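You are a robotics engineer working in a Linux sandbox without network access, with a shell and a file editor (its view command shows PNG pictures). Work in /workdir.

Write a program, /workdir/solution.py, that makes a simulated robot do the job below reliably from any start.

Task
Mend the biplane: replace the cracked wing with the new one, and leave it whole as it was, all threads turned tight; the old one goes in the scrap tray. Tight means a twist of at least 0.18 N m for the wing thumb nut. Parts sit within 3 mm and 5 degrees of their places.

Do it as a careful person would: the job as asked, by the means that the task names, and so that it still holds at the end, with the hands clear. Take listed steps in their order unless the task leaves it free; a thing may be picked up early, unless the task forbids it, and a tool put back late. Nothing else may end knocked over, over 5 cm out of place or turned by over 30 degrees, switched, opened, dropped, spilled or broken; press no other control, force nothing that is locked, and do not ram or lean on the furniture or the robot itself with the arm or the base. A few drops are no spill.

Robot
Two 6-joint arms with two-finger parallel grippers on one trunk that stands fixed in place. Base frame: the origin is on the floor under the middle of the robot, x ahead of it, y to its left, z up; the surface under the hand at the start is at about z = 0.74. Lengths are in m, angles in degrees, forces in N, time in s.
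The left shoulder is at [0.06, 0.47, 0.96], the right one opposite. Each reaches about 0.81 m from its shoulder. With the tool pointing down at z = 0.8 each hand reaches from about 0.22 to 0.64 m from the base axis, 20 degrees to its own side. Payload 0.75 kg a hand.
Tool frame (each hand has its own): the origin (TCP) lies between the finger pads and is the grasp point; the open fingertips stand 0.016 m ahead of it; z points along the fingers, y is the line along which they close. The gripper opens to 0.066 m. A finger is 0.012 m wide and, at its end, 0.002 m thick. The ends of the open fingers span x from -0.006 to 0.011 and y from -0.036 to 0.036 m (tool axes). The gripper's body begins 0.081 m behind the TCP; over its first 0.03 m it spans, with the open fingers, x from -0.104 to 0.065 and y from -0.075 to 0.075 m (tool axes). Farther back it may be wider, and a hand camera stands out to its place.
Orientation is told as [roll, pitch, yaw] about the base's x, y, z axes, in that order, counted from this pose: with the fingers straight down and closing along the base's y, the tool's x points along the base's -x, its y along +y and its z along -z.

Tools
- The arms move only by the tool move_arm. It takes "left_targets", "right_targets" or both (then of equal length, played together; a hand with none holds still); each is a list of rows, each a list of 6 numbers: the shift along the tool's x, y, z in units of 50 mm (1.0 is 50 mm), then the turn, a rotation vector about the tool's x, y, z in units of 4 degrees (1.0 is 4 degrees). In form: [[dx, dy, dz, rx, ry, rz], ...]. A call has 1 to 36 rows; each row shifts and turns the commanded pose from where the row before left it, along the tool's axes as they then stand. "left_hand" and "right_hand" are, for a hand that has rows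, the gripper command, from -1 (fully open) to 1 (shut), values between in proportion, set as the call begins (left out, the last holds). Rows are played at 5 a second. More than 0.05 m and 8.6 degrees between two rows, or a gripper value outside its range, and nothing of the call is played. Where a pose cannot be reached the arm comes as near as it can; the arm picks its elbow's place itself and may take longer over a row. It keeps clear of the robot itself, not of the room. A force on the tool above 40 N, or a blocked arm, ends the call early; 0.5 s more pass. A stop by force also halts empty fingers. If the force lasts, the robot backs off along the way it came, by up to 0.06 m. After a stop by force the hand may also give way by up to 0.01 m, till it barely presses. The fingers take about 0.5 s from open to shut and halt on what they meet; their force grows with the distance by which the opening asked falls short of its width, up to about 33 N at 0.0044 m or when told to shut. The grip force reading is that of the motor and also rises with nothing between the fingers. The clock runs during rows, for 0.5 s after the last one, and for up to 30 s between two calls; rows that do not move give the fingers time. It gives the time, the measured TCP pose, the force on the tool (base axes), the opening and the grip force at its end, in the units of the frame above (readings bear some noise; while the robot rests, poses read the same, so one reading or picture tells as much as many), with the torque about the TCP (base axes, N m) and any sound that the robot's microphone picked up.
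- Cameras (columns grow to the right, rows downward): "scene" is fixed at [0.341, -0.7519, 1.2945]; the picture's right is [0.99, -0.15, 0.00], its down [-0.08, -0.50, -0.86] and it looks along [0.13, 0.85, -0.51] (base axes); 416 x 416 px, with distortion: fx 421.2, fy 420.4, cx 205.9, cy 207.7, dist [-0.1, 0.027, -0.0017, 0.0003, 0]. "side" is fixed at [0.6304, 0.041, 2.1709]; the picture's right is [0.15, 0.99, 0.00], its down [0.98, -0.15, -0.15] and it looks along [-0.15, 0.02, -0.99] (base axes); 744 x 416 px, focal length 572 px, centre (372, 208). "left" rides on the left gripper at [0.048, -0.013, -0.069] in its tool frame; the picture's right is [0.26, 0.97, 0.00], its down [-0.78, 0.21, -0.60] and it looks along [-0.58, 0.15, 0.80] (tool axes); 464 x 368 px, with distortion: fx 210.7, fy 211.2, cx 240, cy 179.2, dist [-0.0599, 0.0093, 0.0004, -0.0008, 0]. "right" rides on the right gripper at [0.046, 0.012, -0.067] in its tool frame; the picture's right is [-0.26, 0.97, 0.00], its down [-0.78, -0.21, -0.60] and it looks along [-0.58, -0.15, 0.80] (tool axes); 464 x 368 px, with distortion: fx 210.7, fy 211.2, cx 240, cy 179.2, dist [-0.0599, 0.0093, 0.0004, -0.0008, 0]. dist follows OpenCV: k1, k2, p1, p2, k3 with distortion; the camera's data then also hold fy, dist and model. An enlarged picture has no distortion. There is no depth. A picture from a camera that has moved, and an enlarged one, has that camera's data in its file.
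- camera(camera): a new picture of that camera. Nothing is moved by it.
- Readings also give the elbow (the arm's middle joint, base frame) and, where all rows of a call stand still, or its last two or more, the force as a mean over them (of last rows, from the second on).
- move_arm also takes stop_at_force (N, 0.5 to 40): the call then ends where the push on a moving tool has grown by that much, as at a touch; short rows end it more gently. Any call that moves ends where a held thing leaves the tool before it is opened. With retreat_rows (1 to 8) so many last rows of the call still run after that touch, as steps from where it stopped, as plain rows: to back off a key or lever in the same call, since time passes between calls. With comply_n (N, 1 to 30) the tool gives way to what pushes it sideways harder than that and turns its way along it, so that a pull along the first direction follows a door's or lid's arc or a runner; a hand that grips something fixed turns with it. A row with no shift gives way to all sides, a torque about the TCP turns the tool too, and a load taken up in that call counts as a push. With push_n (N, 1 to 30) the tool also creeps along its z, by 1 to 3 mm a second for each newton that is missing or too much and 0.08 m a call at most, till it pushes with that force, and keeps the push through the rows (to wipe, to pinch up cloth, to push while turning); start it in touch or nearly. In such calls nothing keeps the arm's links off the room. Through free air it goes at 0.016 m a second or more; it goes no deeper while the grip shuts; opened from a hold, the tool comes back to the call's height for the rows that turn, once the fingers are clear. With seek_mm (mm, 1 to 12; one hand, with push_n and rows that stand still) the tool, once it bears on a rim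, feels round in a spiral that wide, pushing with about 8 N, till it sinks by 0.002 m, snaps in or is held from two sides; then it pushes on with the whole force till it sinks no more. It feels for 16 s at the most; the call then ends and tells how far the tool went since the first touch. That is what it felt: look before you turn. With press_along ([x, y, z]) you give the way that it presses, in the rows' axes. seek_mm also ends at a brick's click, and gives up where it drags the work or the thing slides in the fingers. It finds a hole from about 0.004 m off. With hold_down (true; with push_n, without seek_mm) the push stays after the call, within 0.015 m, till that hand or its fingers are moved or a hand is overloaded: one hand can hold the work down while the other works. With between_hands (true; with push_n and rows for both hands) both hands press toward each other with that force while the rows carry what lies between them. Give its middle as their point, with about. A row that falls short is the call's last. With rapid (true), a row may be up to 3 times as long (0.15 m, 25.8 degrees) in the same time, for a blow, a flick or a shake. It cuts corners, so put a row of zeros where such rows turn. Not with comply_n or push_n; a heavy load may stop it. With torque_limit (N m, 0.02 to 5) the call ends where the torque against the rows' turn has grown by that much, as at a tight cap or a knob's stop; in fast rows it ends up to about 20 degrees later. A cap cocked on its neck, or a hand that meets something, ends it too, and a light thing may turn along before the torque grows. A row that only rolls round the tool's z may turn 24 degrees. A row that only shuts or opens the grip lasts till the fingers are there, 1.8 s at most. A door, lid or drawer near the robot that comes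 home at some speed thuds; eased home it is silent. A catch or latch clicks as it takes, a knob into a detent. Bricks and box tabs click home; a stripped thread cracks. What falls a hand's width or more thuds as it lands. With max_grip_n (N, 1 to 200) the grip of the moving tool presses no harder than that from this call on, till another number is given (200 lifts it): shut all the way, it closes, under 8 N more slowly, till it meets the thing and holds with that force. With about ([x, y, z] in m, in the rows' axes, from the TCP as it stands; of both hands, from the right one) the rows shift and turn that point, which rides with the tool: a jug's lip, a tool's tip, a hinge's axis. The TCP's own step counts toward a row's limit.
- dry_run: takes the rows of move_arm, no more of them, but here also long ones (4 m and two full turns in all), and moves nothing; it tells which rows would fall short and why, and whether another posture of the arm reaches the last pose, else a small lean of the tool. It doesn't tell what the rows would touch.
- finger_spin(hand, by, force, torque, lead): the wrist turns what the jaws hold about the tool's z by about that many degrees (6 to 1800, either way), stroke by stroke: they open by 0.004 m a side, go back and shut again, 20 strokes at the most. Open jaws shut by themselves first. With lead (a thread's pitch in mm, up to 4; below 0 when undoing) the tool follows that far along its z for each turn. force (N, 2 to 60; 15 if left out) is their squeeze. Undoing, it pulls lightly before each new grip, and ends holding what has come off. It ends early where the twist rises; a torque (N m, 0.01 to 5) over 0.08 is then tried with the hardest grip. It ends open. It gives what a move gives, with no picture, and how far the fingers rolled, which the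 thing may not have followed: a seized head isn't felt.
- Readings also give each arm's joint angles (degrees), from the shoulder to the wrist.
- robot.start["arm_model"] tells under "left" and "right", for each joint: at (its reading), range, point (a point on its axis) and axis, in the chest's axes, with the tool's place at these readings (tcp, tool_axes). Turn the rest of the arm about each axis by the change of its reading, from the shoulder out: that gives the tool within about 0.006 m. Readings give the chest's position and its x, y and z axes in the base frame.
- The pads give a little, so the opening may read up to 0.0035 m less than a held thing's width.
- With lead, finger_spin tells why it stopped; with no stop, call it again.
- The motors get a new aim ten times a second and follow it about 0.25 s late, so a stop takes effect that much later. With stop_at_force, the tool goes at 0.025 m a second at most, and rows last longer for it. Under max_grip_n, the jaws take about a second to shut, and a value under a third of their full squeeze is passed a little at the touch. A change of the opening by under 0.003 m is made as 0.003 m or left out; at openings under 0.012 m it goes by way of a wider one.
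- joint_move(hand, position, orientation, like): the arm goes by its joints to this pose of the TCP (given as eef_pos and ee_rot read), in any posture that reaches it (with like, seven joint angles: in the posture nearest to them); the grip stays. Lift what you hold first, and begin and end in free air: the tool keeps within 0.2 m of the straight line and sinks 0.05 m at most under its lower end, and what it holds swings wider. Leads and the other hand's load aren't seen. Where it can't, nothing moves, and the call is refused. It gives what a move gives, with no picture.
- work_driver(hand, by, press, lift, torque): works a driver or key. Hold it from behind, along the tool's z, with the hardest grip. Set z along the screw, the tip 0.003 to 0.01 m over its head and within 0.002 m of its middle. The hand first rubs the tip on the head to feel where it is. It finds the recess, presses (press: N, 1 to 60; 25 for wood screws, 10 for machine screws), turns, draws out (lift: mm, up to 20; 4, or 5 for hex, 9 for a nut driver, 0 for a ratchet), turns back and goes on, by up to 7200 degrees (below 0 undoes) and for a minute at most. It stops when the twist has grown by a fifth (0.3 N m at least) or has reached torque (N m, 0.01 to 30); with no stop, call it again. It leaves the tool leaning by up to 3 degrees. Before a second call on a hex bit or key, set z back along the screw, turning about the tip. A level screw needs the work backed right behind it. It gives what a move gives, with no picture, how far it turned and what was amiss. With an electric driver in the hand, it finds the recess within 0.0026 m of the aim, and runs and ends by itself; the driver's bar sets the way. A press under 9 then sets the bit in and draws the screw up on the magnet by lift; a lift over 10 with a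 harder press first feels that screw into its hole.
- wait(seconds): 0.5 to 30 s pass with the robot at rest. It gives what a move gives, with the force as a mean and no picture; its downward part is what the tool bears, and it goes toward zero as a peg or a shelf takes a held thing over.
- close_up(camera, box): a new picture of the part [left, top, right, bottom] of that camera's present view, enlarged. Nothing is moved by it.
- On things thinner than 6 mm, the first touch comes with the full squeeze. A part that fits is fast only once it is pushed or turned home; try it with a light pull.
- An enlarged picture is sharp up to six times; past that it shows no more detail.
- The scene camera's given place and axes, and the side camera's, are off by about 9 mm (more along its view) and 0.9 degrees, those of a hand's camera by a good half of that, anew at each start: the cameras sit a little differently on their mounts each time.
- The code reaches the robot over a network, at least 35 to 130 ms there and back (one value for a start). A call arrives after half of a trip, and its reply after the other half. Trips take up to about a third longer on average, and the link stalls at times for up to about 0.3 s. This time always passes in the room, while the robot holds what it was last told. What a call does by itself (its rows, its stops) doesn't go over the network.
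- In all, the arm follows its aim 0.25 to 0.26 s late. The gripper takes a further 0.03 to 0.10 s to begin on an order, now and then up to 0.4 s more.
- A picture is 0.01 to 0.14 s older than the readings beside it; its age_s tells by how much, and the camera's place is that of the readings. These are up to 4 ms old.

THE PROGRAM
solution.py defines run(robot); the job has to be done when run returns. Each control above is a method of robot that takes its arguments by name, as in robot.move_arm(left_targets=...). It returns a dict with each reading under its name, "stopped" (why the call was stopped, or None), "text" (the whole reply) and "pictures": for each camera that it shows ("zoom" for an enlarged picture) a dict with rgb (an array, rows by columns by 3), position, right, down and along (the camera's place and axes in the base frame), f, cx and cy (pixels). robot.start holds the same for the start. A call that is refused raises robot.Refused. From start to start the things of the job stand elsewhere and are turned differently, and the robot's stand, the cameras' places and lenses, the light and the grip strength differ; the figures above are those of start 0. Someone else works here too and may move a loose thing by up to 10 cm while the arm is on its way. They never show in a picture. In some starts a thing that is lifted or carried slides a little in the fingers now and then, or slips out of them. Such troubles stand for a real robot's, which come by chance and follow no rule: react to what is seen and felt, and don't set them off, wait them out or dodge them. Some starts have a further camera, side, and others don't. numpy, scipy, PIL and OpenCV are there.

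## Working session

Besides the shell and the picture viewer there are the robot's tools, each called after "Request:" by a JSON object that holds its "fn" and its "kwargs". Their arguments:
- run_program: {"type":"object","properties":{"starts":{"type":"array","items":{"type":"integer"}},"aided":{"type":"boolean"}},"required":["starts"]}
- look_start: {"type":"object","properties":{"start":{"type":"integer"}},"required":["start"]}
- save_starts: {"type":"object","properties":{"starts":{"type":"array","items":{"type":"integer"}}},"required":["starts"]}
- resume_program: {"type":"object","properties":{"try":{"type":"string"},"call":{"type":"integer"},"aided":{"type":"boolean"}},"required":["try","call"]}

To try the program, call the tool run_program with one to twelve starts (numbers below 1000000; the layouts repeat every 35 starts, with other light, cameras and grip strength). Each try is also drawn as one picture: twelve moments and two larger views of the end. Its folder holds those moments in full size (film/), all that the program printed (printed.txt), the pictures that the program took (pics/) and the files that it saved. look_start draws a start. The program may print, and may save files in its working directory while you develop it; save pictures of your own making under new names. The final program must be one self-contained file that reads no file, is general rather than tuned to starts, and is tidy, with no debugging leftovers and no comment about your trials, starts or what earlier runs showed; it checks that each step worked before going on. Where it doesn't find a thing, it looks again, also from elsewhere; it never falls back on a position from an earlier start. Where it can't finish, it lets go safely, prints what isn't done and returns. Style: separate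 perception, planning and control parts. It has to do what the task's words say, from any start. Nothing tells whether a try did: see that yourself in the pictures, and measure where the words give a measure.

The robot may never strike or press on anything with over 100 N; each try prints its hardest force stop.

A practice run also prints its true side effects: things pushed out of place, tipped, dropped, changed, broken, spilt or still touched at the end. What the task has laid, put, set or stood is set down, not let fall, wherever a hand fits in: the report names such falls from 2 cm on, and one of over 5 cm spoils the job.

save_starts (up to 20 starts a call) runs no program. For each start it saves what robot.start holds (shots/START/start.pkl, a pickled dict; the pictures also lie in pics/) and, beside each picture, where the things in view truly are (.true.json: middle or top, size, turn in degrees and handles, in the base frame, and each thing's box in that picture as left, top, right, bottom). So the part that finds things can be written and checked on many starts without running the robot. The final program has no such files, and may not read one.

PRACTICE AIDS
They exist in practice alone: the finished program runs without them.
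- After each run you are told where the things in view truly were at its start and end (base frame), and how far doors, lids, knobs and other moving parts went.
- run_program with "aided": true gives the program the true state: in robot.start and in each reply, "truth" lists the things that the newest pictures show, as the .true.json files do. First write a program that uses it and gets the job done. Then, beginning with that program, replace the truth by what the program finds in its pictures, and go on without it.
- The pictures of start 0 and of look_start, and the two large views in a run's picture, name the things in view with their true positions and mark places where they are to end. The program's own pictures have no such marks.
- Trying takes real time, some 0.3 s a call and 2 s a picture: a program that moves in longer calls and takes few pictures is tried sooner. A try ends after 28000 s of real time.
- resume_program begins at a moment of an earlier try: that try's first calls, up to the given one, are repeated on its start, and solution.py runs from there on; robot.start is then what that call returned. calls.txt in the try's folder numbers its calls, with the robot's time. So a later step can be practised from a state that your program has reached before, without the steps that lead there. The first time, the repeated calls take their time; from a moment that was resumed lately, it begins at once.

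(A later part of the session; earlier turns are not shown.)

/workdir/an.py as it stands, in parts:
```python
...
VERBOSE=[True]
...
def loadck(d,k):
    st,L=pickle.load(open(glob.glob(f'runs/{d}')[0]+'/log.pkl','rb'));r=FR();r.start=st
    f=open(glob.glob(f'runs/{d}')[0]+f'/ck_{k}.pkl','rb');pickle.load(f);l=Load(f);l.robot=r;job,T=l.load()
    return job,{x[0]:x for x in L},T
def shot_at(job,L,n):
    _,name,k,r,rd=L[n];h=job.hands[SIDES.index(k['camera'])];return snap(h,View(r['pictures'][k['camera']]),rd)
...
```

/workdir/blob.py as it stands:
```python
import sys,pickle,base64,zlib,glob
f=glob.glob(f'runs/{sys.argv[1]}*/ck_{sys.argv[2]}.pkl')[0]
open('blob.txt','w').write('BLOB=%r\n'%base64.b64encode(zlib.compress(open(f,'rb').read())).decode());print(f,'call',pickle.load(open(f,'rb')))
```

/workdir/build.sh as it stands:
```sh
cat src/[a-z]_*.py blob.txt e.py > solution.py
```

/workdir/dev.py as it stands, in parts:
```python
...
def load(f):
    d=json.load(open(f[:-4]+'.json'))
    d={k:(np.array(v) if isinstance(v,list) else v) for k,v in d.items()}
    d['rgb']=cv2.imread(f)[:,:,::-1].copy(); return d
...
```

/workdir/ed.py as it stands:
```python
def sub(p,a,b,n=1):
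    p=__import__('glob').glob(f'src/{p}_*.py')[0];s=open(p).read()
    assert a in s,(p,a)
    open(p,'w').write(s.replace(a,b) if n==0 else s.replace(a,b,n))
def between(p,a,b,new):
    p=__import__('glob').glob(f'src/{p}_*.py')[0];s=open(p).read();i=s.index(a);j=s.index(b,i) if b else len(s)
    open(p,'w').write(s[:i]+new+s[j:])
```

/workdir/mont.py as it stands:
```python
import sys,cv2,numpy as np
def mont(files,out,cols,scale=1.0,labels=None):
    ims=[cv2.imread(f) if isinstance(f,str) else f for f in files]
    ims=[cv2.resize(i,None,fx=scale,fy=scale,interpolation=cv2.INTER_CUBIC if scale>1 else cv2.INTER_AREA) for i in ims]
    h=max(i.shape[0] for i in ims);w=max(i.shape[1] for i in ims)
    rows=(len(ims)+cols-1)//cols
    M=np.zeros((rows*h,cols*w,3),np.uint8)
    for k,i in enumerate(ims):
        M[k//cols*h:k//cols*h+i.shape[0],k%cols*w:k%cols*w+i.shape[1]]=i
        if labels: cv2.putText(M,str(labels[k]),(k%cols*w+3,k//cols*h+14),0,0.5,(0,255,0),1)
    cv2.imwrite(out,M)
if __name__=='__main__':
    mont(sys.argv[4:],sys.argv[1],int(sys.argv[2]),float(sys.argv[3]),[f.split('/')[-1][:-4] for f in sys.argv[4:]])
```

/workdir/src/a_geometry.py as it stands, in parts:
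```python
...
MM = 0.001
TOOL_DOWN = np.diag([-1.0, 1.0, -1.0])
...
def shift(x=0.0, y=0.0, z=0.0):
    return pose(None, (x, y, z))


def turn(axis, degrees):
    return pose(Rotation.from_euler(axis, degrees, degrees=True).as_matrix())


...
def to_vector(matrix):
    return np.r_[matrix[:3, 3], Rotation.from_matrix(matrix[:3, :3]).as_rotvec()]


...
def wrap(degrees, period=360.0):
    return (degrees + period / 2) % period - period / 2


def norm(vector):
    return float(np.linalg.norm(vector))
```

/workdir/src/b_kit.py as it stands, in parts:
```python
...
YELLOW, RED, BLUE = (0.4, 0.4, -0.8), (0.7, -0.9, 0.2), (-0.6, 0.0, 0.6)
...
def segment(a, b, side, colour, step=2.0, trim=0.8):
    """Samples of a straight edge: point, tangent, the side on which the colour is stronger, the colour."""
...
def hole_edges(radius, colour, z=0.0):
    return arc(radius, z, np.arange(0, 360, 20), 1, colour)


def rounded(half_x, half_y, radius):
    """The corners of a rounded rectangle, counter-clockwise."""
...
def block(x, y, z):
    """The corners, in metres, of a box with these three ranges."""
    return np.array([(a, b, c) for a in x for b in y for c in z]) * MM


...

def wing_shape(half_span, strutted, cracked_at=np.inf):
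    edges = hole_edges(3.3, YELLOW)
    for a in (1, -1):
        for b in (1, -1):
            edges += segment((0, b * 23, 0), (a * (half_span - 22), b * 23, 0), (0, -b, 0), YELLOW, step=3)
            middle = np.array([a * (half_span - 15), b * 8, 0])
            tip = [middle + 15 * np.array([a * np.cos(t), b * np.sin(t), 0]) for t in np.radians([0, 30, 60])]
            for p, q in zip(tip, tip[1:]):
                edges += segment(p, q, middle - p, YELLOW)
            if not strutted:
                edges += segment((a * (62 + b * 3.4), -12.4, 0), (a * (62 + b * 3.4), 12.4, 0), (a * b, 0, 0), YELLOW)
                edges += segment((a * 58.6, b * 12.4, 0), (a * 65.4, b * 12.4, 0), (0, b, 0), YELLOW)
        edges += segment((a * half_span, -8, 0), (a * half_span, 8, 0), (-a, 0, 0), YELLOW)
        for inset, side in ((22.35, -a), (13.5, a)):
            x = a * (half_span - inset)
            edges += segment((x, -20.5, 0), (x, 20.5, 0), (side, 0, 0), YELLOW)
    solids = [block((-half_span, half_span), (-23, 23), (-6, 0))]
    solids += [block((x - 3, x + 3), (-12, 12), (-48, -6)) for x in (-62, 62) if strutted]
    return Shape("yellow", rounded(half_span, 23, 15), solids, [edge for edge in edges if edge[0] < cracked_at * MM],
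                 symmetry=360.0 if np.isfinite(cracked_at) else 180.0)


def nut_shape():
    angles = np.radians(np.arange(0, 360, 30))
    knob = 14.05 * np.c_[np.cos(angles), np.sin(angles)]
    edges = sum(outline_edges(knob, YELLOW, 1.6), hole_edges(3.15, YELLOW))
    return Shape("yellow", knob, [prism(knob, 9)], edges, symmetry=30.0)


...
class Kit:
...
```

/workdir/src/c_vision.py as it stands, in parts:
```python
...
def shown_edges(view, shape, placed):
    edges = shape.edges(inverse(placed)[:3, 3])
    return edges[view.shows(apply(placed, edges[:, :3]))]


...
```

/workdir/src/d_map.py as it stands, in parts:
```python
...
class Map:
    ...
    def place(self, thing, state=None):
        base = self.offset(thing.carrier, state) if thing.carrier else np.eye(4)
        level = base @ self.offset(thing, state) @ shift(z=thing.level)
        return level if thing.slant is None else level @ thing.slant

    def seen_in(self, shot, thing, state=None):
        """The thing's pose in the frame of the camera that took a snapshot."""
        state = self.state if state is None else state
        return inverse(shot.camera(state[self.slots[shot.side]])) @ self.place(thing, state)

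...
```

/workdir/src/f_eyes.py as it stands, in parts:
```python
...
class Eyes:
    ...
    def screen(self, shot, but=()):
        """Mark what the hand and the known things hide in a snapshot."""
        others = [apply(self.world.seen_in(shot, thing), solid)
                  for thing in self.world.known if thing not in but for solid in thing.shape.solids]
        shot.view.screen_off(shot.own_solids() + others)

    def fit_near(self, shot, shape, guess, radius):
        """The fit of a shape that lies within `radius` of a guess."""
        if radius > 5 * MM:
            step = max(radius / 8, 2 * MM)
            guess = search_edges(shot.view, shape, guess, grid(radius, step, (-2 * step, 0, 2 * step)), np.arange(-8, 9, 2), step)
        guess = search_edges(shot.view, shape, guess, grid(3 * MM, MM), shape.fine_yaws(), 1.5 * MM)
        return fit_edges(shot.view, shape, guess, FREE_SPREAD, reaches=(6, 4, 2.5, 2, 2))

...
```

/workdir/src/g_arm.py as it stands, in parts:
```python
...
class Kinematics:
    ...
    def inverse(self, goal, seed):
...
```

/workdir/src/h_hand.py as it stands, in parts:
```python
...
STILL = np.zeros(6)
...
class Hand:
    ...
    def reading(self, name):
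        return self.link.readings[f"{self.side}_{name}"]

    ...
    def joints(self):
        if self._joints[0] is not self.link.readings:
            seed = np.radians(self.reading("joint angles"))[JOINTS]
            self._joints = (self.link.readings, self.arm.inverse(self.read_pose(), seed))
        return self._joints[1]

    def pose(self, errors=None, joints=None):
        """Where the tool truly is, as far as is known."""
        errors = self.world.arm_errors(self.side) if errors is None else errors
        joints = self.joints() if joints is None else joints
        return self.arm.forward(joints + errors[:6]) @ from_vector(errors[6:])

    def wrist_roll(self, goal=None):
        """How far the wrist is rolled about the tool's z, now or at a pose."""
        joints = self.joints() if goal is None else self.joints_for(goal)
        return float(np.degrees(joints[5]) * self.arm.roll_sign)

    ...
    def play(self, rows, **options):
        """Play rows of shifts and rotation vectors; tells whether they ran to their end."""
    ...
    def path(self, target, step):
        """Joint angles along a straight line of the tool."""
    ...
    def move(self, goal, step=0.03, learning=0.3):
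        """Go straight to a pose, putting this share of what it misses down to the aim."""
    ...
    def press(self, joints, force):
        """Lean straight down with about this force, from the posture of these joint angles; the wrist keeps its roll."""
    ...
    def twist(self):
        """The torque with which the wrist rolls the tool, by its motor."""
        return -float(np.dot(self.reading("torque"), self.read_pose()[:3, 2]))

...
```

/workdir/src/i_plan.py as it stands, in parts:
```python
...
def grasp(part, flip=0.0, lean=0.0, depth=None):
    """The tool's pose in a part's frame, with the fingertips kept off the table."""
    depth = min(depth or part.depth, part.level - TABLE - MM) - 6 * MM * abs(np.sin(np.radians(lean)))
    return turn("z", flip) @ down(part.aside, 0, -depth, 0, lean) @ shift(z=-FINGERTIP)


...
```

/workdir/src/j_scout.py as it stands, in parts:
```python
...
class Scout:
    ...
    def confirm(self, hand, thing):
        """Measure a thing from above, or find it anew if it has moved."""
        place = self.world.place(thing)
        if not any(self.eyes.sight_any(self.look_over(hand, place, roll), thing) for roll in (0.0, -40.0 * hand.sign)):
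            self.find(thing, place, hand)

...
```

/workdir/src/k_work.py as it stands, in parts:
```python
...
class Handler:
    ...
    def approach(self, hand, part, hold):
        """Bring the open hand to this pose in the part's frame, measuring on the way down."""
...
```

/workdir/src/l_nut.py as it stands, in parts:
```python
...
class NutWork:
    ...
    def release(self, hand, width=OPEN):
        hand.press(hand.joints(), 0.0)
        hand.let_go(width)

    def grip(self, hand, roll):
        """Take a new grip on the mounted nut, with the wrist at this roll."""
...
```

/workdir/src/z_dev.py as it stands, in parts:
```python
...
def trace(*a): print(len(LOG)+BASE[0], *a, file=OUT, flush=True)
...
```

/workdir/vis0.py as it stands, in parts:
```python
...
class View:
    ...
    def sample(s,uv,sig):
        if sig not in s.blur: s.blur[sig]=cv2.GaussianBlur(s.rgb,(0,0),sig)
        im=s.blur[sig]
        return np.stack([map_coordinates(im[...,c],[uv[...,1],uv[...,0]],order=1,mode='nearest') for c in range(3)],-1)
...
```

```bash
cd /workdir && cat > tmp/e1.py <<'E'
import sys;sys.path.insert(0,'.')
from ed import *
between('b','def wing_shape(','def nut_shape','''class Wing(Shape):
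    """A board with rounded tips, a stripe near each, and fine rib lines that show from close by."""

    RIBS_SHOW_WITHIN = 0.14

    def __init__(self, half_span, strutted, cracked_at=np.inf):
        edges, ribs = hole_edges(3.3, YELLOW), []
        for a in (1, -1):
            for b in (1, -1):
                edges += segment((0, b * 23, 0), (a * (half_span - 22), b * 23, 0), (0, -b, 0), YELLOW, step=3)
                middle = np.array([a * (half_span - 15), b * 8, 0])
                tip = [middle + 15 * np.array([a * np.cos(t), b * np.sin(t), 0]) for t in np.radians([0, 30, 60])]
                for p, q in zip(tip, tip[1:]):
                    edges += segment(p, q, middle - p, YELLOW)
                for x in (a * 22 + b * 0.55, a * 40 + b * 0.55):
                    ribs += segment((x, -21, 0), (x, 21, 0), (b, 0, 0), YELLOW, step=5)
                if not strutted:
                    edges += segment((a * (62 + b * 3.4), -12.4, 0), (a * (62 + b * 3.4), 12.4, 0), (a * b, 0, 0), YELLOW)
                    edges += segment((a * 58.6, b * 12.4, 0), (a * 65.4, b * 12.4, 0), (0, b, 0), YELLOW)
            edges += segment((a * half_span, -8, 0), (a * half_span, 8, 0), (-a, 0, 0), YELLOW)
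            for inset, side in ((22.35, -a), (13.5, a)):
                x = a * (half_span - inset)
                edges += segment((x, -20.5, 0), (x, 20.5, 0), (side, 0, 0), YELLOW)
        solids = [block((-half_span, half_span), (-23, 23), (-6, 0))]
        solids += [block((x - 3, x + 3), (-12, 12), (-48, -6)) for x in (-62, 62) if strutted]
        edges, self.ribs = (np.array([sample for sample in samples if sample[0] < cracked_at * MM]) for samples in (edges, ribs))
        super().__init__("yellow", rounded(half_span, 23, 15), solids, edges, 360.0 if np.isfinite(cracked_at) else 180.0)

    def edges(self, eye):
        return np.vstack([self.samples, self.ribs[np.linalg.norm(self.ribs[:, :3] - eye, axis=1) < self.RIBS_SHOW_WITHIN]])


''')
sub('b','wing_shape(','Wing(',0)
E
python3 tmp/e1.py; cat > tmp/t1.py <<'E'
import sys;sys.path.insert(0,'.')
from an import *
VERBOSE[0]=False
K=Kit()
for run in ('027_start48','027_start75','027_start65','027_start52','027_start50','026_start47','026_start53'):
  o=[]
  for ck,name in((2,'upper_wing'),(4,'old_wing'),(6,'new_wing'),(7,'new_wing'),(9,'upper_wing')):
    if not os.path.exists(f'runs/{run}/ck_{ck}.pkl'): continue
    job,L,T=loadck(run,ck);f=open(f'runs/{run}/ck_{ck}.pkl','rb');n0=pickle.load(f)[0]
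    th=getattr(job.kit,name);w=job.world;c=0;new=getattr(K,name).shape
    for n in [k for k in L if L[k][1]=='camera' and n0<k<n0+45 and L[k][2]['camera']=='left']:
        s=shot_at(job,L,n);job.eyes.screen(s,but=[th]);g=w.seen_in(s,th)
        if len(shown_edges(s.view,th.shape,g))<40: continue
        f=job.eyes.fit_near(s,th.shape,g,0);f2=job.eyes.fit_near(s,new,g,0)
        if f.matched>40 and f2.matched!=f.matched: o.append(f'{name[:3]}{n}: {f.matched}/{f.share:.2f}>{f2.matched}/{f2.share:.2f} dx{to_vector(inverse(f.placed)@f2.placed)[0]*1000:.1f}')
  print(run,' | '.join(o))
E
python3 tmp/t1.py
```

```text
027_start48 upp35: 134/0.94>188/0.89 dx0.1 | upp45: 77/0.79>117/0.84 dx-0.2 | upp53: 75/0.77>115/0.83 dx-0.0 | upp60: 77/0.80>112/0.80 dx-0.1 | upp73: 66/0.00>113/0.73 dx1.9 | old142: 133/0.93>146/0.93 dx-0.3 | old159: 127/0.94>156/0.94 dx-0.3 | new205: 174/0.96>221/0.96 dx0.0 | new209: 42/0.26>51/0.25 dx1.5 | new263: 139/0.72>174/0.71 dx0.5 | upp322: 88/0.79>113/0.77 dx-0.5 | upp324: 61/0.67>92/0.68 dx0.3 | upp326: 59/0.57>89/0.69 dx0.3 | upp333: 58/0.43>89/0.67 dx0.2 | upp339: 90/0.75>116/0.76 dx-0.7 | upp341: 57/0.25>90/0.71 dx0.2
027_start75 upp36: 155/0.95>192/0.93 dx1.0 | upp47: 112/0.94>149/0.82 dx1.3 | upp62: 112/0.94>148/0.81 dx1.5 | upp70: 114/0.94>153/0.83 dx1.6 | old157: 134/0.93>144/0.91 dx-0.1 | new228: 177/0.97>223/0.96 dx-0.2 | new232: 46/0.28>62/0.27 dx-3.7 | upp393: 90/0.81>98/0.78 dx0.0 | upp395: 168/0.76>204/0.77 dx-0.1 | upp397: 163/0.77>196/0.77 dx0.0 | upp406: 166/0.76>203/0.76 dx-0.0 | upp409: 166/0.77>202/0.77 dx-0.1 | upp418: 165/0.76>198/0.76 dx-0.0 | upp419: 166/0.76>198/0.76 dx-0.0
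027_start65 upp53: 122/0.92>166/0.87 dx1.2 | upp69: 63/0.00>94/0.80 dx-1.4 | upp77: 65/0.25>97/0.76 dx1.6 | upp84: 68/0.00>97/0.78 dx0.9 | old156: 134/0.93>144/0.92 dx-0.3 | new220: 175/0.96>220/0.96 dx0.2 | new228: 44/0.25>50/0.25 dx2.5 | new276: 142/0.73>177/0.73 dx-0.4 | upp325: 90/0.80>122/0.80 dx-0.1 | upp327: 68/0.73>100/0.78 dx0.2 | upp329: 62/0.57>91/0.72 dx0.2 | upp338: 61/0.57>90/0.76 dx0.2 | upp339: 61/0.57>91/0.76 dx0.3 | upp341: 60/0.57>88/0.77 dx0.3 | upp347: 138/0.88>176/0.88 dx0.4
027_start52 upp50: 165/0.91>214/0.89 dx0.0 | upp66: 91/0.85>119/0.88 dx-0.3 | upp78: 94/0.86>119/0.90 dx-0.2 | upp87: 109/0.91>137/0.91 dx-0.2 | old167: 45/0.77>75/0.89 dx-0.0 | old187: 125/0.91>151/0.91 dx-0.3 | new228: 177/0.97>225/0.97 dx-0.0 | new302: 113/0.53>147/0.56 dx-0.7 | new304: 107/0.54>139/0.54 dx-0.5 | new305: 107/0.54>139/0.54 dx-0.5 | new307: 109/0.49>141/0.49 dx-0.3
027_start50 upp37: 151/0.95>188/0.81 dx0.6 | upp55: 110/0.94>154/0.89 dx1.2 | upp70: 90/0.68>147/0.85 dx5.5 | old168: 136/0.95>151/0.95 dx-0.2 | old190: 127/0.94>153/0.94 dx-0.2
026_start47 upp27: 110/0.88>153/0.82 dx1.1 | upp38: 64/0.00>97/0.76 dx0.4 | upp45: 66/0.25>101/0.77 dx-0.0 | upp52: 67/0.25>99/0.70 dx0.1 | upp59: 67/0.25>104/0.83 dx0.0 | old120: 133/0.93>149/0.94 dx-0.2 | new172: 175/0.96>223/0.96 dx0.0 | new182: 47/0.27>63/0.27 dx-0.0 | new239: 142/0.69>178/0.69 dx-0.2 | upp301: 51/0.62>83/0.93 dx0.2 | upp303: 73/0.62>105/0.76 dx0.3 | upp305: 80/0.75>113/0.75 dx0.0 | upp311: 72/0.62>106/0.75 dx0.3 | upp312: 72/0.62>106/0.75 dx0.3 | upp314: 76/0.56>110/0.73 dx1.3 | upp320: 138/0.86>172/0.86 dx-0.1
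026_start53 upp27: 131/0.91>156/0.79 dx-0.7 | upp37: 90/0.89>116/0.86 dx-0.5 | upp48: 90/0.89>113/0.82 dx-0.6 | upp59: 92/0.89>118/0.88 dx-0.5 | old153: 129/0.92>135/0.91 dx-0.2 | old176: 128/0.92>147/0.90 dx-0.3 | new214: 183/0.97>234/0.95 dx0.3 | new219: 49/0.28>66/0.29 dx1.3 | new280: 173/0.78>204/0.78 dx0.0 | upp336: 48/0.00>82/0.89 dx0.7 | upp338: 123/0.94>155/0.90 dx-0.2 | upp340: 121/0.92>150/0.82 dx-1.7 | upp350: 119/0.86>153/0.81 dx-1.2 | upp351: 119/0.87>153/0.81 dx-1.2 | upp353: 118/0.88>154/0.76 dx-0.7 | upp359: 157/0.81>189/0.82 dx0.3
```

```bash
cd /workdir && for r in 027_start48 027_start65 027_start75 026_start47 026_start53; do echo == $r; sed -n '/===== 9/,/===== 10/p' runs/$r/out.txt | grep -E "stroke|draw up|PRESS|CUT|SETBACK|servo F" | cut -c1-200 | tail -22;  done
```

```text
== 027_start48
333 SETBACK the biplane is not where it was last seen [425.93 171.54 798.  ]
341 SETBACK the biplane is not where it was last seen [427.06 172.25 798.  ]
347 SETBACK the biplane is not where it was last seen [429.39 174.06 798.  ]
365 stroke 147 0.8646 0.015 [7.0, -5.6, 8.4] 0.8701
375 stroke 323 0.8637 0.083 [-1.4, 1.7, 6.8] 0.8686
382 stroke 323 0.8628 0.049 [4.4, -3.7, 10.2] 0.8676
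389 stroke 323 0.8619 0.014 [2.6, -3.0, 7.8] 0.8672
396 stroke 324 0.861 0.032 [1.9, -1.7, 9.1] 0.8661
406 stroke 323 0.8601 0.034 [0.5, 0.6, 7.3] 0.8654
418 servo FAILED 8 2 [ 1.31 -0.42  3.34] [ 0.11  0.23 -0.13]
421 CUT stopped in row 23 (left hand): the torque grew by the amount asked; the commanded pose is now the measured one
421 stroke 110 0.8598 -0.087 [4.2, -3.0, 1.6] 0.862
430 draw up 10.5 [0.14 0.23 0.22 0.17 0.18 0.22 0.24 0.21] [1.0, -1.3, 11.4] 33.1 0.8618
456 draw up 13.5 [-0.01  0.06  0.02  0.05  0.03  0.02  0.04  0.03  0.14  0.07  0.05  0.04  0.13  0.04  0.06  0.09] [0.9, -0.4, 12.3] 33.4 0.8655
457 SETBACK the biplane is not where it was last seen [424.2  173.15 798.  ]
488 CUT stops so far: 1, the hardest at 40 N | stopped in row 3 (left hand): the force on the tool passed its limit at 40 N (the readings are from after the stop); the commanded pose is now the measur
488 SETBACK the left hand was held up on its way [0. 0. 0.]
503 servo FAILED 6 1 [ 0.42 -0.89 -1.82] [-0.09  0.02  0.08]
507 CUT stops so far: 1, the hardest at 40 N | stopped in row 14 (left hand): the torque grew by the amount asked; the commanded pose is now the measured one
507 stroke 244 0.8591 -0.17 [2.4, -1.4, 1.4] 0.8645
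508 PRESS 10.5 [4.7, -2.3, 15.1]
514 draw up 10.5 [0.17 0.26 0.28 0.3  0.31] [0.0, 0.5, 8.6] 33.0 0.8641
== 027_start65
343 stroke 174 0.8645 0.081 [6.0, -6.7, 11.9] 0.8704
350 stroke 323 0.8636 0.009 [-5.5, 7.9, 7.4] 0.8688
357 stroke 323 0.8627 -0.019 [-4.5, 5.7, 5.2] 0.8678
365 stroke 323 0.8618 0.046 [1.7, -1.2, 7.9] 0.8661
366 PRESS 0.0 [7.8, -9.9, 3.6]
367 PRESS 0.0 [-3.2, 4.2, -6.0]
378 servo FAILED 8 1 [ 0.37 -0.54  1.86] [-0.59  0.01 -0.07]
380 PRESS 10.5 [8.4, -9.6, 14.1]
381 PRESS 10.5 [-2.3, 2.7, 6.5]
382 stroke 323 0.8609 0.03 [-3.3, 2.8, 5.7] 0.8637
383 PRESS 0.0 [8.7, -10.6, 5.8]
390 stroke 323 0.86 0.037 [-1.2, 0.4, 5.2] 0.865
396 PRESS 10.5 [0.4, -0.9, 6.8]
399 stroke 324 0.8591 0.059 [-0.3, -0.8, 7.3] 0.8644
412 CUT stopped in row 14 (left hand): the torque grew by the amount asked; the commanded pose is now the measured one
412 stroke 65 0.859 -0.177 [4.3, -5.0, 3.4] 0.864
421 draw up 10.5 [0.14 0.26 0.24 0.25 0.24 0.26 0.29 0.28] [0.3, -2.7, 10.4] 28.9 0.8628
430 PRESS 9.0 [7.2, -9.3, 12.9]
438 draw up 9.0 [0.25 0.24 0.24 0.34 0.23 0.24 0.15] [4.4, -5.5, 10.2] 28.0 0.863
== 027_start75
422 PRESS 10.5 [0.5, -1.3, 6.2]
423 PRESS 10.5 [6.3, -8.1, 14.7]
424 stroke 124 0.8647 0.007 [-5.4, 5.8, 7.9] 0.8699
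425 PRESS 0.0 [-8.4, 9.8, -5.7]
433 stroke 323 0.8638 0.048 [7.5, -9.0, 15.0] 0.8686
443 stroke 323 0.8629 0.035 [1.4, -1.4, 10.0] 0.8685
444 PRESS 0.0 [8.9, -11.1, 5.0]
451 stroke 323 0.862 -0.024 [-1.4, 2.4, 6.4] 0.8673
463 servo FAILED 8 2 [-1.06  0.51 -2.68] [0.31 0.33 0.08]
466 stroke 324 0.8611 0.003 [-3.9, 4.8, 6.9] 0.8686
477 stroke 324 0.8602 -0.012 [0.9, -2.7, 11.0] 0.865
485 stroke 323 0.8593 0.023 [-1.4, 0.0, 8.7] 0.864
492 PRESS 10.5 [5.9, -7.3, 14.0]
493 PRESS 10.5 [-5.5, 5.0, 4.9]
494 CUT stopped in row 23 (left hand): the torque grew by the amount asked; the commanded pose is now the measured one
494 stroke 107 0.859 -0.111 [3.8, -3.1, 1.0] 0.8632
511 draw up 10.5 [0.14 0.24 0.09 0.1  0.12 0.15 0.13 0.1  0.12 0.11 0.12 0.16 0.18 0.11 0.21 0.17] [8.1, -10.2, 14.8] 33.3 0.862
528 draw up 9.0 [0.25 0.25 0.15 0.13 0.19 0.26 0.27 0.3 ] [0.7, -1.3, 9.4] 33.5 0.8622
== 026_start47
294 servo FAILED 6 3 [-0.24 -4.36 -0.13] [-0.24  0.15 -0.39]
316 stroke 83 0.8648 0.086 [4.5, -5.0, 8.4] 0.8698
324 stroke 324 0.8639 0.043 [3.7, -3.1, 9.6] 0.8684
331 stroke 323 0.863 0.066 [1.0, -2.4, 8.2] 0.8676
338 stroke 323 0.8621 0.078 [4.4, -3.5, 7.9] 0.8668
346 stroke 323 0.8612 0.079 [2.2, -2.4, 9.6] 0.8662
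354 stroke 323 0.8603 0.045 [1.1, -2.2, 9.1] 0.8648
365 stroke 323 0.8594 0.058 [1.8, -2.2, 6.9] 0.8642
372 CUT stopped in row 32 (left hand): the torque grew by the amount asked; the commanded pose is now the measured one
372 stroke 148 0.859 -0.164 [-4.8, 3.7, -0.2] 0.8639
381 draw up 10.5 [0.14 0.22 0.24 0.24 0.28 0.15 0.24 0.22] [-3.5, 2.7, 2.0] 32.8 0.8636
394 servo FAILED 8 3 [-0.28  0.03 -1.27] [0.3  0.15 0.13]
400 draw up 13.5 [0.26 0.24 0.3  0.38] [1.2, -2.5, 6.6] 33.3 0.8653
== 026_start53
355 stroke 244 0.8643 -0.037 [-4.6, 5.8, 7.9] 0.8669
367 servo FAILED 8 3 [-2.16 -0.11 -3.24] [ 0.26  0.28 -0.18]
370 stroke 324 0.8634 0.017 [-3.4, 4.3, 8.6] 0.8709
378 stroke 323 0.8625 0.042 [-3.0, 2.0, 7.1] 0.8662
390 servo FAILED 8 0 [-0.79 -0.16  1.41] [0.23 0.41 0.16]
393 stroke 323 0.8616 0.026 [-4.8, 5.8, 7.9] 0.8647
403 stroke 323 0.8607 -0.009 [-4.4, 6.0, 8.5] 0.8648
413 stroke 323 0.8598 0.008 [-5.1, 4.9, 8.6] 0.864
429 CUT stopped in row 28 (left hand): the torque grew by the amount asked; the commanded pose is now the measured one
429 stroke 316 0.859 -0.128 [-3.3, 3.4, 0.4] 0.8634
441 servo FAILED 8 3 [-11.54   0.22 -14.53] [ 3.72  2.82 -1.81]
443 SETBACK the fingers did not close on the thumb nut [0. 0. 0.]
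455 servo FAILED 6 3 [ 1.64  0.52 -0.26] [-0.36 -0.38  0.14]
458 CUT stopped in row 3 (left hand): the torque grew by the amount asked; the commanded pose is now the measured one
458 stroke 4 0.859 -0.221 [-2.4, 3.3, -0.2] 0.8645
463 draw up 10.5 [0.2  0.25 0.29 0.31] [6.6, -9.1, 7.6] 31.4 0.8644
```

```bash
cd /workdir && cat > dr.py <<'E'
# python3 dr.py RUN a b : twist, nut and plane yaw per call
from an import *
st,L=pickle.load(open(glob.glob(f'runs/{sys.argv[1]}*')[0]+'/log.pkl','rb'));a,b=int(sys.argv[2]),int(sys.argv[3])
o=[]
for n,name,k,r,rd in L:
    if a<=n<=b and name=='move_arm':
        T={t['name']:t for t in r.get('truth') or [] if 'centre' in t}
        R=Rotation.from_euler('xyz',r['left_ee_rot'],degrees=True).as_matrix()@TOOL_DOWN
        nu,pl=T.get('wing thumb nut',{}),T.get('biplane fuselage',{})
        if r['left_width']<.035 and nu and pl: o.append(f"{n}: yaw{r['left_ee_rot'][2]:.0f} T{-np.dot(r['left_torque'],R[:,2]):.2f} F{r['left_ft_force'][2]:.0f} z{r['left_eef_pos'][2]*1000-800:.1f} w{r['left_width']*1000:.1f} rel{wrap(nu['yaw']-pl['yaw']):.0f} pl{pl['yaw']:.0f}")
for i in range(0,len(o),3): print(' | '.join(o[i:i+3]))
E
python3 dr.py 027_start65 410 440; echo; python3 dr.py 027_start75 492 530; echo; python3 dr.py 026_start47 370 402; echo;  python3 dr.py 027_start48 505 516; python3 dr.py 027_start48 28 36;  python3 dr.py 027_start75 38 46
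```

```text
410: yaw113 T0.04 F0 z68.1 w26.9 rel-103 pl-161 | 411: yaw113 T-0.04 F9 z68.1 w26.9 rel-103 pl-161 | 412: yaw48 T-0.18 F3 z67.9 w26.9 rel-168 pl-161
413: yaw48 T-0.19 F13 z67.8 w26.9 rel-167 pl-161 | 414: yaw48 T0.14 F14 z67.8 w26.9 rel-167 pl-161 | 415: yaw45 T0.26 F13 z67.6 w26.9 rel-169 pl-161
416: yaw43 T0.24 F13 z67.2 w26.9 rel-170 pl-161 | 417: yaw41 T0.25 F14 z67.1 w26.9 rel-172 pl-161 | 418: yaw38 T0.24 F14 z66.9 w26.9 rel-173 pl-161
419: yaw36 T0.26 F11 z66.8 w26.9 rel-174 pl-161 | 420: yaw33 T0.29 F10 z66.7 w26.9 rel-175 pl-161 | 421: yaw31 T0.28 F10 z66.7 w26.9 rel-176 pl-161
423: yaw30 T0.14 F0 z66.8 w26.9 rel-176 pl-162 | 429: yaw112 T-0.04 F0 z67.9 w26.9 rel-176 pl-162 | 430: yaw112 T-0.09 F13 z67.8 w26.9 rel-176 pl-162
431: yaw112 T-0.03 F10 z67.8 w26.9 rel-176 pl-162 | 432: yaw112 T0.25 F6 z67.8 w26.9 rel-176 pl-162 | 433: yaw109 T0.24 F6 z67.7 w26.9 rel-176 pl-162
434: yaw107 T0.24 F8 z67.5 w26.9 rel-176 pl-162 | 435: yaw105 T0.34 F8 z67.6 w26.6 rel-176 pl-162 | 436: yaw102 T0.23 F10 z67.2 w26.6 rel-177 pl-162
437: yaw99 T0.24 F7 z67.1 w26.6 rel-177 pl-162 | 438: yaw96 T0.15 F10 z66.8 w26.6 rel-177 pl-162 | 439: yaw96 T0.20 F-0 z66.9 w26.6 rel-177 pl-162

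492: yaw112 T0.02 F14 z65.9 w26.5 rel-55 pl180 | 493: yaw112 T-0.05 F5 z65.9 w26.5 rel-55 pl180 | 494: yaw5 T-0.11 F1 z65.7 w26.5 rel-160 pl179
495: yaw5 T-0.04 F12 z65.4 w26.5 rel-160 pl179 | 496: yaw4 T0.14 F10 z65.4 w26.5 rel-161 pl179 | 497: yaw3 T0.24 F12 z65.4 w26.5 rel-162 pl179
498: yaw-1 T0.09 F16 z64.7 w26.5 rel-163 pl179 | 499: yaw-3 T0.10 F15 z64.3 w26.5 rel-163 pl179 | 500: yaw-6 T0.12 F11 z64.2 w26.5 rel-166 pl179
501: yaw-8 T0.15 F12 z64.2 w26.5 rel-168 pl179 | 502: yaw-10 T0.13 F9 z64.2 w26.5 rel-171 pl179 | 503: yaw-13 T0.10 F13 z64.2 w26.5 rel-173 pl179
504: yaw-16 T0.12 F14 z64.2 w26.5 rel-176 pl179 | 505: yaw-18 T0.11 F11 z64.5 w26.5 rel-178 pl179 | 506: yaw-20 T0.12 F14 z64.5 w26.5 rel-180 pl179
507: yaw-23 T0.16 F15 z64.5 w26.5 rel177 pl179 | 508: yaw-25 T0.18 F10 z64.5 w26.5 rel175 pl179 | 509: yaw-28 T0.11 F14 z64.5 w26.5 rel172 pl179
510: yaw-30 T0.21 F12 z64.5 w26.5 rel170 pl179 | 511: yaw-33 T0.17 F15 z64.5 w26.5 rel168 pl179 | 513: yaw-34 T0.07 F1 z64.7 w26.5 rel167 pl179
519: yaw112 T0.03 F1 z66.7 w26.8 rel167 pl179 | 520: yaw112 T-0.06 F12 z66.4 w26.8 rel167 pl179 | 521: yaw112 T0.25 F8 z66.3 w26.8 rel167 pl179
522: yaw110 T0.25 F7 z66.2 w26.8 rel167 pl179 | 523: yaw106 T0.15 F12 z65.5 w26.5 rel167 pl179 | 524: yaw104 T0.13 F7 z65.3 w26.5 rel167 pl179
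525: yaw102 T0.19 F12 z65.1 w26.5 rel167 pl179 | 526: yaw99 T0.26 F11 z64.9 w26.5 rel167 pl179 | 527: yaw97 T0.27 F9 z64.8 w26.5 rel167 pl179
528: yaw95 T0.30 F9 z64.6 w26.5 rel167 pl179 | 529: yaw94 T0.14 F0 z64.6 w26.5 rel166 pl178

370: yaw120 T-0.00 F1 z63.2 w26.5 rel-73 pl-147 | 371: yaw120 T0.01 F12 z63.1 w26.5 rel-73 pl-147 | 372: yaw-28 T-0.16 F-0 z62.7 w26.5 rel138 pl-147
373: yaw-28 T-0.06 F2 z62.7 w26.5 rel139 pl-147 | 374: yaw-29 T0.14 F0 z62.6 w26.5 rel139 pl-148 | 375: yaw-30 T0.22 F2 z62.6 w26.5 rel138 pl-148
376: yaw-33 T0.24 F2 z62.6 w26.5 rel135 pl-148 | 377: yaw-36 T0.24 F2 z62.6 w26.5 rel133 pl-148 | 378: yaw-38 T0.28 F2 z62.6 w26.5 rel131 pl-148
379: yaw-40 T0.15 F1 z62.6 w26.5 rel129 pl-149 | 380: yaw-43 T0.24 F1 z62.4 w26.5 rel129 pl-150 | 381: yaw-46 T0.22 F2 z62.4 w26.5 rel129 pl-152
383: yaw-47 T0.01 F-7 z65.0 w26.5 rel129 pl-153 | 395: yaw120 T0.01 F-1 z64.5 w26.6 rel129 pl-153 | 396: yaw120 T0.03 F9 z64.3 w26.6 rel129 pl-153
397: yaw119 T0.26 F10 z64.3 w26.6 rel128 pl-153 | 398: yaw116 T0.24 F9 z64.1 w26.7 rel128 pl-153 | 399: yaw114 T0.30 F7 z64.0 w26.7 rel127 pl-153
400: yaw112 T0.38 F7 z63.9 w26.7 rel126 pl-153 | 401: yaw110 T0.02 F-0 z64.1 w26.7 rel126 pl-154

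505: yaw139 T-0.01 F10 z71.1 w26.6 rel169 pl0 | 506: yaw-40 T0.03 F12 z69.6 w26.6 rel-11 pl-1 | 507: yaw-105 T-0.17 F1 z69.0 w26.6 rel-75 pl-2
508: yaw-104 T-0.08 F15 z68.7 w26.6 rel-74 pl-2 | 509: yaw-104 T-0.02 F8 z68.7 w26.6 rel-74 pl-2 | 510: yaw-105 T0.17 F11 z68.7 w26.6 rel-75 pl-2
511: yaw-107 T0.26 F8 z68.7 w26.6 rel-77 pl-2 | 512: yaw-109 T0.28 F8 z68.6 w26.6 rel-79 pl-2 | 513: yaw-112 T0.30 F7 z68.6 w26.6 rel-81 pl-3
514: yaw-114 T0.31 F9 z68.6 w26.6 rel-83 pl-3 | 515: yaw-116 T0.01 F-0 z69.2 w26.6 rel-83 pl-4
38: yaw148 T-0.02 F-0 z66.2 w26.5 rel0 pl175 | 39: yaw148 T-0.01 F11 z65.9 w26.5 rel0 pl175 | 40: yaw167 T-0.10 F9 z65.9 w26.5 rel19 pl175
41: yaw167 T-0.06 F2 z66.0 w26.5 rel20 pl175 | 42: yaw167 T-0.08 F11 z65.9 w26.5 rel20 pl175 | 43: yaw111 T-0.05 F9 z66.5 w26.5 rel-37 pl175
44: yaw112 T-0.01 F0 z66.7 w26.5 rel-36 pl175
```

```bash
cd /workdir && cat e.py; cp e.py e_run.py; cat > e.py <<'E'
def experiment(job):
    h,nw,nut=job.worker,job.nut_work,job.kit.nut
    def rel(): return wrap(TRUTH['wing thumb nut']['yaw']-TRUTH['biplane fuselage']['yaw'])
    def steps(n,deg,tag):
        for i in range(n):
            h.play([[0,0,0,0,0,np.radians(deg)]]+[STILL]*5)
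            trace(tag,'roll %.1f T %.3f Fz %.1f z %.1f w %.1f rel %.0f pl %.0f'%(h.wrist_roll(),h.twist(),h.reading('ft_force')[2],h.pose()[2,3]*1000,h.reading('width')*1000,rel(),TRUTH['biplane fuselage']['yaw']))
    nut.depth=0.0085
    def flat_hold(roll):
        hold=grasp(nut);r=h.wrist_roll(job.world.place(nut)@hold)
        return hold@turn('z',roll-r-wrap(roll-r-15,30))
    job.scout.confirm(h,job.kit.plane)
    job.handler.approach(h,nut,flat_hold(0));h.grip(nut,job.world.place(nut))
    h.press(h.joints(),6.0)
    for i in range(3):
        h.play([STILL]*6);trace('still',h.twist())
    steps(20,-4,'undo')
    steps(26,4,'tight')
    nw.release(h);h.move(shift(z=.04)@h.pose())
E
python3 blob.py 027_start75 10; sh build.sh
```

```text
def experiment(job):
    job.run()
runs/027_start75/ck_10.pkl call (531, 10)
```

```bash
cd /workdir; cat e.py | head -5; wc -c blob.txt solution.py; python3 -c "import ast;ast.parse(open('solution.py').read());print('ok')"; ls runs | tail -3; grep -n "class Tray\|class Wing\|tray_shape\|wing_shape" src/*.py; tail -8 runs/027_start75/calls.txt
```

```text
def experiment(job):
    h,nw,nut=job.worker,job.nut_work,job.kit.nut
    def rel(): return wrap(TRUTH['wing thumb nut']['yaw']-TRUTH['biplane fuselage']['yaw'])
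    def steps(n,deg,tag):
        for i in range(n):
 53440 blob.txt
155204 solution.py
208644 total
ok
027_start52
027_start65
027_start75
src/b_kit.py:74:class Wing(Shape):
src/b_kit.py:113:class Tray(Shape):
529 772.8 s move_arm
530 773.8 s move_arm
531 775.2 s move_arm
532 777.1 s move_arm
533 782.1 s move_arm
534 782.2 s camera
535 784.5 s move_arm
536 788.4 s move_arm
```

Request:
{"fn": "resume_program", "kwargs": {"try": "027_start75", "call": 531, "aided": true}}

```text
start 75: the program ran to its end; ended at 886 s after 64 calls; force stops 0; side effects: none; picture: runs/028_start75/film.png
truly, at the start (base frame, m): biplane fuselage middle [0.404, -0.004, 0.799], turned 175.0 degrees; new wing middle [0.638, 0.277, 0.757], turned -61.0 degrees; red cabin block middle [0.407, 0.03, 0.822], turned 175.0 degrees; upper wing middle [0.407, 0.03, 0.822], turned 175.0 degrees; wing thumb nut middle [0.407, 0.03, 0.852], turned 175.0 degrees; cracked wing middle [0.407, 0.03, 0.801], turned 175.0 degrees; scrap tray top [0.55, -0.3, 0.744], turned -90.0 degrees; scrap tray middle [0.55, -0.3, 0.751], turned -90.0 degrees; wing rest middle [0.638, 0.277, 0.747], turned -61.0 degrees
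truly, at the end (base frame, m): biplane fuselage middle [0.387, 0.022, 0.799], turned 136.0 degrees; new wing middle [0.41, 0.047, 0.801], turned -45.0 degrees; red cabin block middle [0.41, 0.046, 0.822], turned 136.0 degrees; upper wing middle [0.41, 0.047, 0.822], turned 135.0 degrees; wing thumb nut middle [0.411, 0.046, 0.852], turned -55.0 degrees; cracked wing middle [0.533, -0.302, 0.747], turned 89.0 degrees; scrap tray top [0.546, -0.3, 0.744], turned -90.0 degrees; wing rest middle [0.638, 0.278, 0.747], turned -62.0 degrees; scrap tray middle [0.546, -0.3, 0.751], turned -90.0 degrees; leaflet middle [0.801, -0.079, 0.873], turned -102.0 degrees
```

```bash
cd /workdir; grep -E "still|undo|tight|PRESS|servo|Trace|Error" runs/028_start75/out.txt | cut -c1-120
```

```text
540 servo 1 0 [ 0.04 -0.13  0.19] [-0.12 -0.15 -0.27]
542 PRESS 6.0 [9.3, -9.7, 9.6]
543 PRESS 6.0 [-8.4, 10.1, 0.0]
544 still -0.0010873603512047804
545 still -0.016704003774448015
546 still -0.006423464919663137
547 undo roll 7.0 T -0.166 Fz 2.3 z 866.1 w 26.8 rel 166 pl 179
548 undo roll 3.2 T -0.163 Fz 7.5 z 866.0 w 26.8 rel 166 pl 179
549 undo roll -0.5 T -0.242 Fz 2.5 z 865.9 w 26.8 rel 167 pl 179
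550 undo roll -4.4 T -0.193 Fz 4.3 z 865.9 w 26.8 rel 167 pl -179
551 undo roll -8.6 T -0.241 Fz 4.5 z 865.8 w 26.5 rel 167 pl -177
552 undo roll -12.7 T -0.183 Fz 2.6 z 865.5 w 26.5 rel 167 pl -175
553 undo roll -16.7 T -0.187 Fz 2.4 z 865.4 w 26.5 rel 167 pl -174
554 undo roll -20.4 T -0.173 Fz 6.4 z 865.5 w 26.5 rel 167 pl -174
555 undo roll -24.7 T -0.175 Fz 0.0 z 865.4 w 26.5 rel 168 pl -172
556 undo roll -28.5 T -0.216 Fz 2.8 z 865.4 w 26.5 rel 169 pl -172
557 undo roll -32.8 T -0.253 Fz -0.8 z 865.5 w 26.5 rel 169 pl -169
558 undo roll -37.3 T -0.123 Fz 1.4 z 865.3 w 26.5 rel 169 pl -168
559 undo roll -40.7 T -0.273 Fz 6.6 z 865.3 w 26.8 rel 169 pl -168
560 undo roll -44.6 T -0.189 Fz -0.4 z 865.2 w 26.8 rel 170 pl -167
561 undo roll -48.0 T -0.321 Fz 4.0 z 864.9 w 26.8 rel 170 pl -167
562 undo roll -53.0 T -0.115 Fz -0.8 z 864.9 w 26.8 rel 170 pl -163
563 undo roll -56.8 T -0.184 Fz 2.6 z 864.8 w 26.8 rel 171 pl -160
564 undo roll -60.6 T -0.292 Fz 4.2 z 864.8 w 26.8 rel 171 pl -158
565 undo roll -64.9 T -0.208 Fz 3.5 z 864.6 w 26.8 rel 171 pl -155
566 undo roll -69.0 T -0.146 Fz -0.5 z 864.5 w 26.8 rel 172 pl -153
567 tight roll -67.7 T 0.176 Fz 5.8 z 864.8 w 26.8 rel 171 pl -153
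568 tight roll -63.2 T 0.184 Fz 4.4 z 864.7 w 26.8 rel 171 pl -154
569 tight roll -59.0 T 0.133 Fz -0.1 z 864.5 w 26.8 rel 171 pl -157
570 tight roll -55.1 T 0.173 Fz -0.2 z 864.4 w 26.8 rel 172 pl -159
571 tight roll -50.8 T 0.165 Fz 0.2 z 864.3 w 26.8 rel 171 pl -162
572 tight roll -48.0 T 0.223 Fz 3.0 z 864.4 w 26.8 rel 171 pl -163
573 tight roll -43.6 T 0.177 Fz 5.4 z 864.3 w 26.8 rel 170 pl -166
574 tight roll -39.1 T 0.116 Fz -0.4 z 864.3 w 26.8 rel 170 pl -170
575 tight roll -34.9 T 0.136 Fz 0.1 z 864.2 w 26.5 rel 170 pl -173
576 tight roll -31.5 T 0.180 Fz 1.7 z 864.2 w 26.5 rel 170 pl -175
577 tight roll -27.1 T 0.113 Fz 2.9 z 864.1 w 26.5 rel 170 pl -179
578 tight roll -22.9 T 0.124 Fz 2.9 z 864.1 w 26.5 rel 170 pl 177
579 tight roll -19.6 T 0.263 Fz 3.4 z 864.1 w 26.5 rel 171 pl 175
580 tight roll -14.9 T 0.136 Fz -0.6 z 864.0 w 26.5 rel 171 pl 172
581 tight roll -11.7 T 0.225 Fz 2.5 z 863.9 w 26.5 rel 171 pl 172
582 tight roll -7.3 T 0.253 Fz 4.5 z 863.9 w 26.5 rel 170 pl 169
583 tight roll -3.3 T 0.168 Fz 5.3 z 863.8 w 26.5 rel 170 pl 166
584 tight roll 0.5 T 0.199 Fz 1.9 z 863.8 w 26.5 rel 170 pl 163
585 tight roll 4.8 T 0.130 Fz 0.2 z 864.0 w 26.5 rel 170 pl 159
586 tight roll 8.8 T 0.161 Fz -0.1 z 863.9 w 26.5 rel 170 pl 155
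587 tight roll 13.0 T 0.135 Fz 0.4 z 863.8 w 26.5 rel 170 pl 151
588 tight roll 16.5 T 0.157 Fz 1.0 z 863.8 w 26.5 rel 170 pl 148
589 tight roll 20.7 T 0.124 Fz -0.1 z 863.8 w 26.5 rel 169 pl 145
590 tight roll 24.9 T 0.165 Fz 0.0 z 863.7 w 26.5 rel 170 pl 141
591 tight roll 28.5 T 0.139 Fz 0.1 z 863.6 w 26.5 rel 169 pl 138
592 tight roll 32.3 T 0.250 Fz 3.2 z 863.6 w 26.5 rel 169 pl 136
```

```bash
cd /workdir && python3 - <<'E'
s=open('e.py').read()
i=s.index("    job.scout.confirm")
s=s[:i]+'''    job.scout.confirm(h,job.kit.plane)
    for tag,n,deg in (('tight',10,4),('undo',11,-4),('undo',11,-4),('tight',12,4),('tight',12,4)):
        job.handler.approach(h,nut,flat_hold(0));h.grip(nut,job.world.place(nut))
        h.press(h.joints(),13.0)
        steps(n,deg,tag)
        nw.release(h);h.move(shift(z=.03)@h.pose())
'''
open('e.py','w').write(s)
E
sh build.sh
```

```text
(no output)
```

Request:
{"fn": "resume_program", "kwargs": {"try": "027_start75", "call": 531, "aided": true}}

```text
start 75: the program ran to its end; ended at 971 s after 132 calls; force stops 0; side effects: none; picture: runs/029_start75/film.png
truly, at the start (base frame, m): biplane fuselage middle [0.404, -0.004, 0.799], turned 175.0 degrees; new wing middle [0.638, 0.277, 0.757], turned -61.0 degrees; red cabin block middle [0.407, 0.03, 0.822], turned 175.0 degrees; upper wing middle [0.407, 0.03, 0.822], turned 175.0 degrees; wing thumb nut middle [0.407, 0.03, 0.852], turned 175.0 degrees; cracked wing middle [0.407, 0.03, 0.801], turned 175.0 degrees; scrap tray top [0.55, -0.3, 0.744], turned -90.0 degrees; scrap tray middle [0.55, -0.3, 0.751], turned -90.0 degrees; wing rest middle [0.638, 0.277, 0.747], turned -61.0 degrees
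truly, at the end (base frame, m): biplane fuselage middle [0.411, 0.007, 0.799], turned 177.0 degrees; new wing middle [0.413, 0.04, 0.801], turned -3.0 degrees; red cabin block middle [0.413, 0.04, 0.822], turned 178.0 degrees; upper wing middle [0.413, 0.041, 0.822], turned 176.0 degrees; wing thumb nut middle [0.413, 0.04, 0.852], turned -29.0 degrees; cracked wing middle [0.533, -0.302, 0.747], turned 89.0 degrees; scrap tray top [0.546, -0.3, 0.744], turned -90.0 degrees; wing rest middle [0.638, 0.278, 0.747], turned -62.0 degrees; scrap tray middle [0.546, -0.3, 0.751], turned -90.0 degrees; leaflet middle [0.801, -0.079, 0.873], turned -102.0 degrees
```

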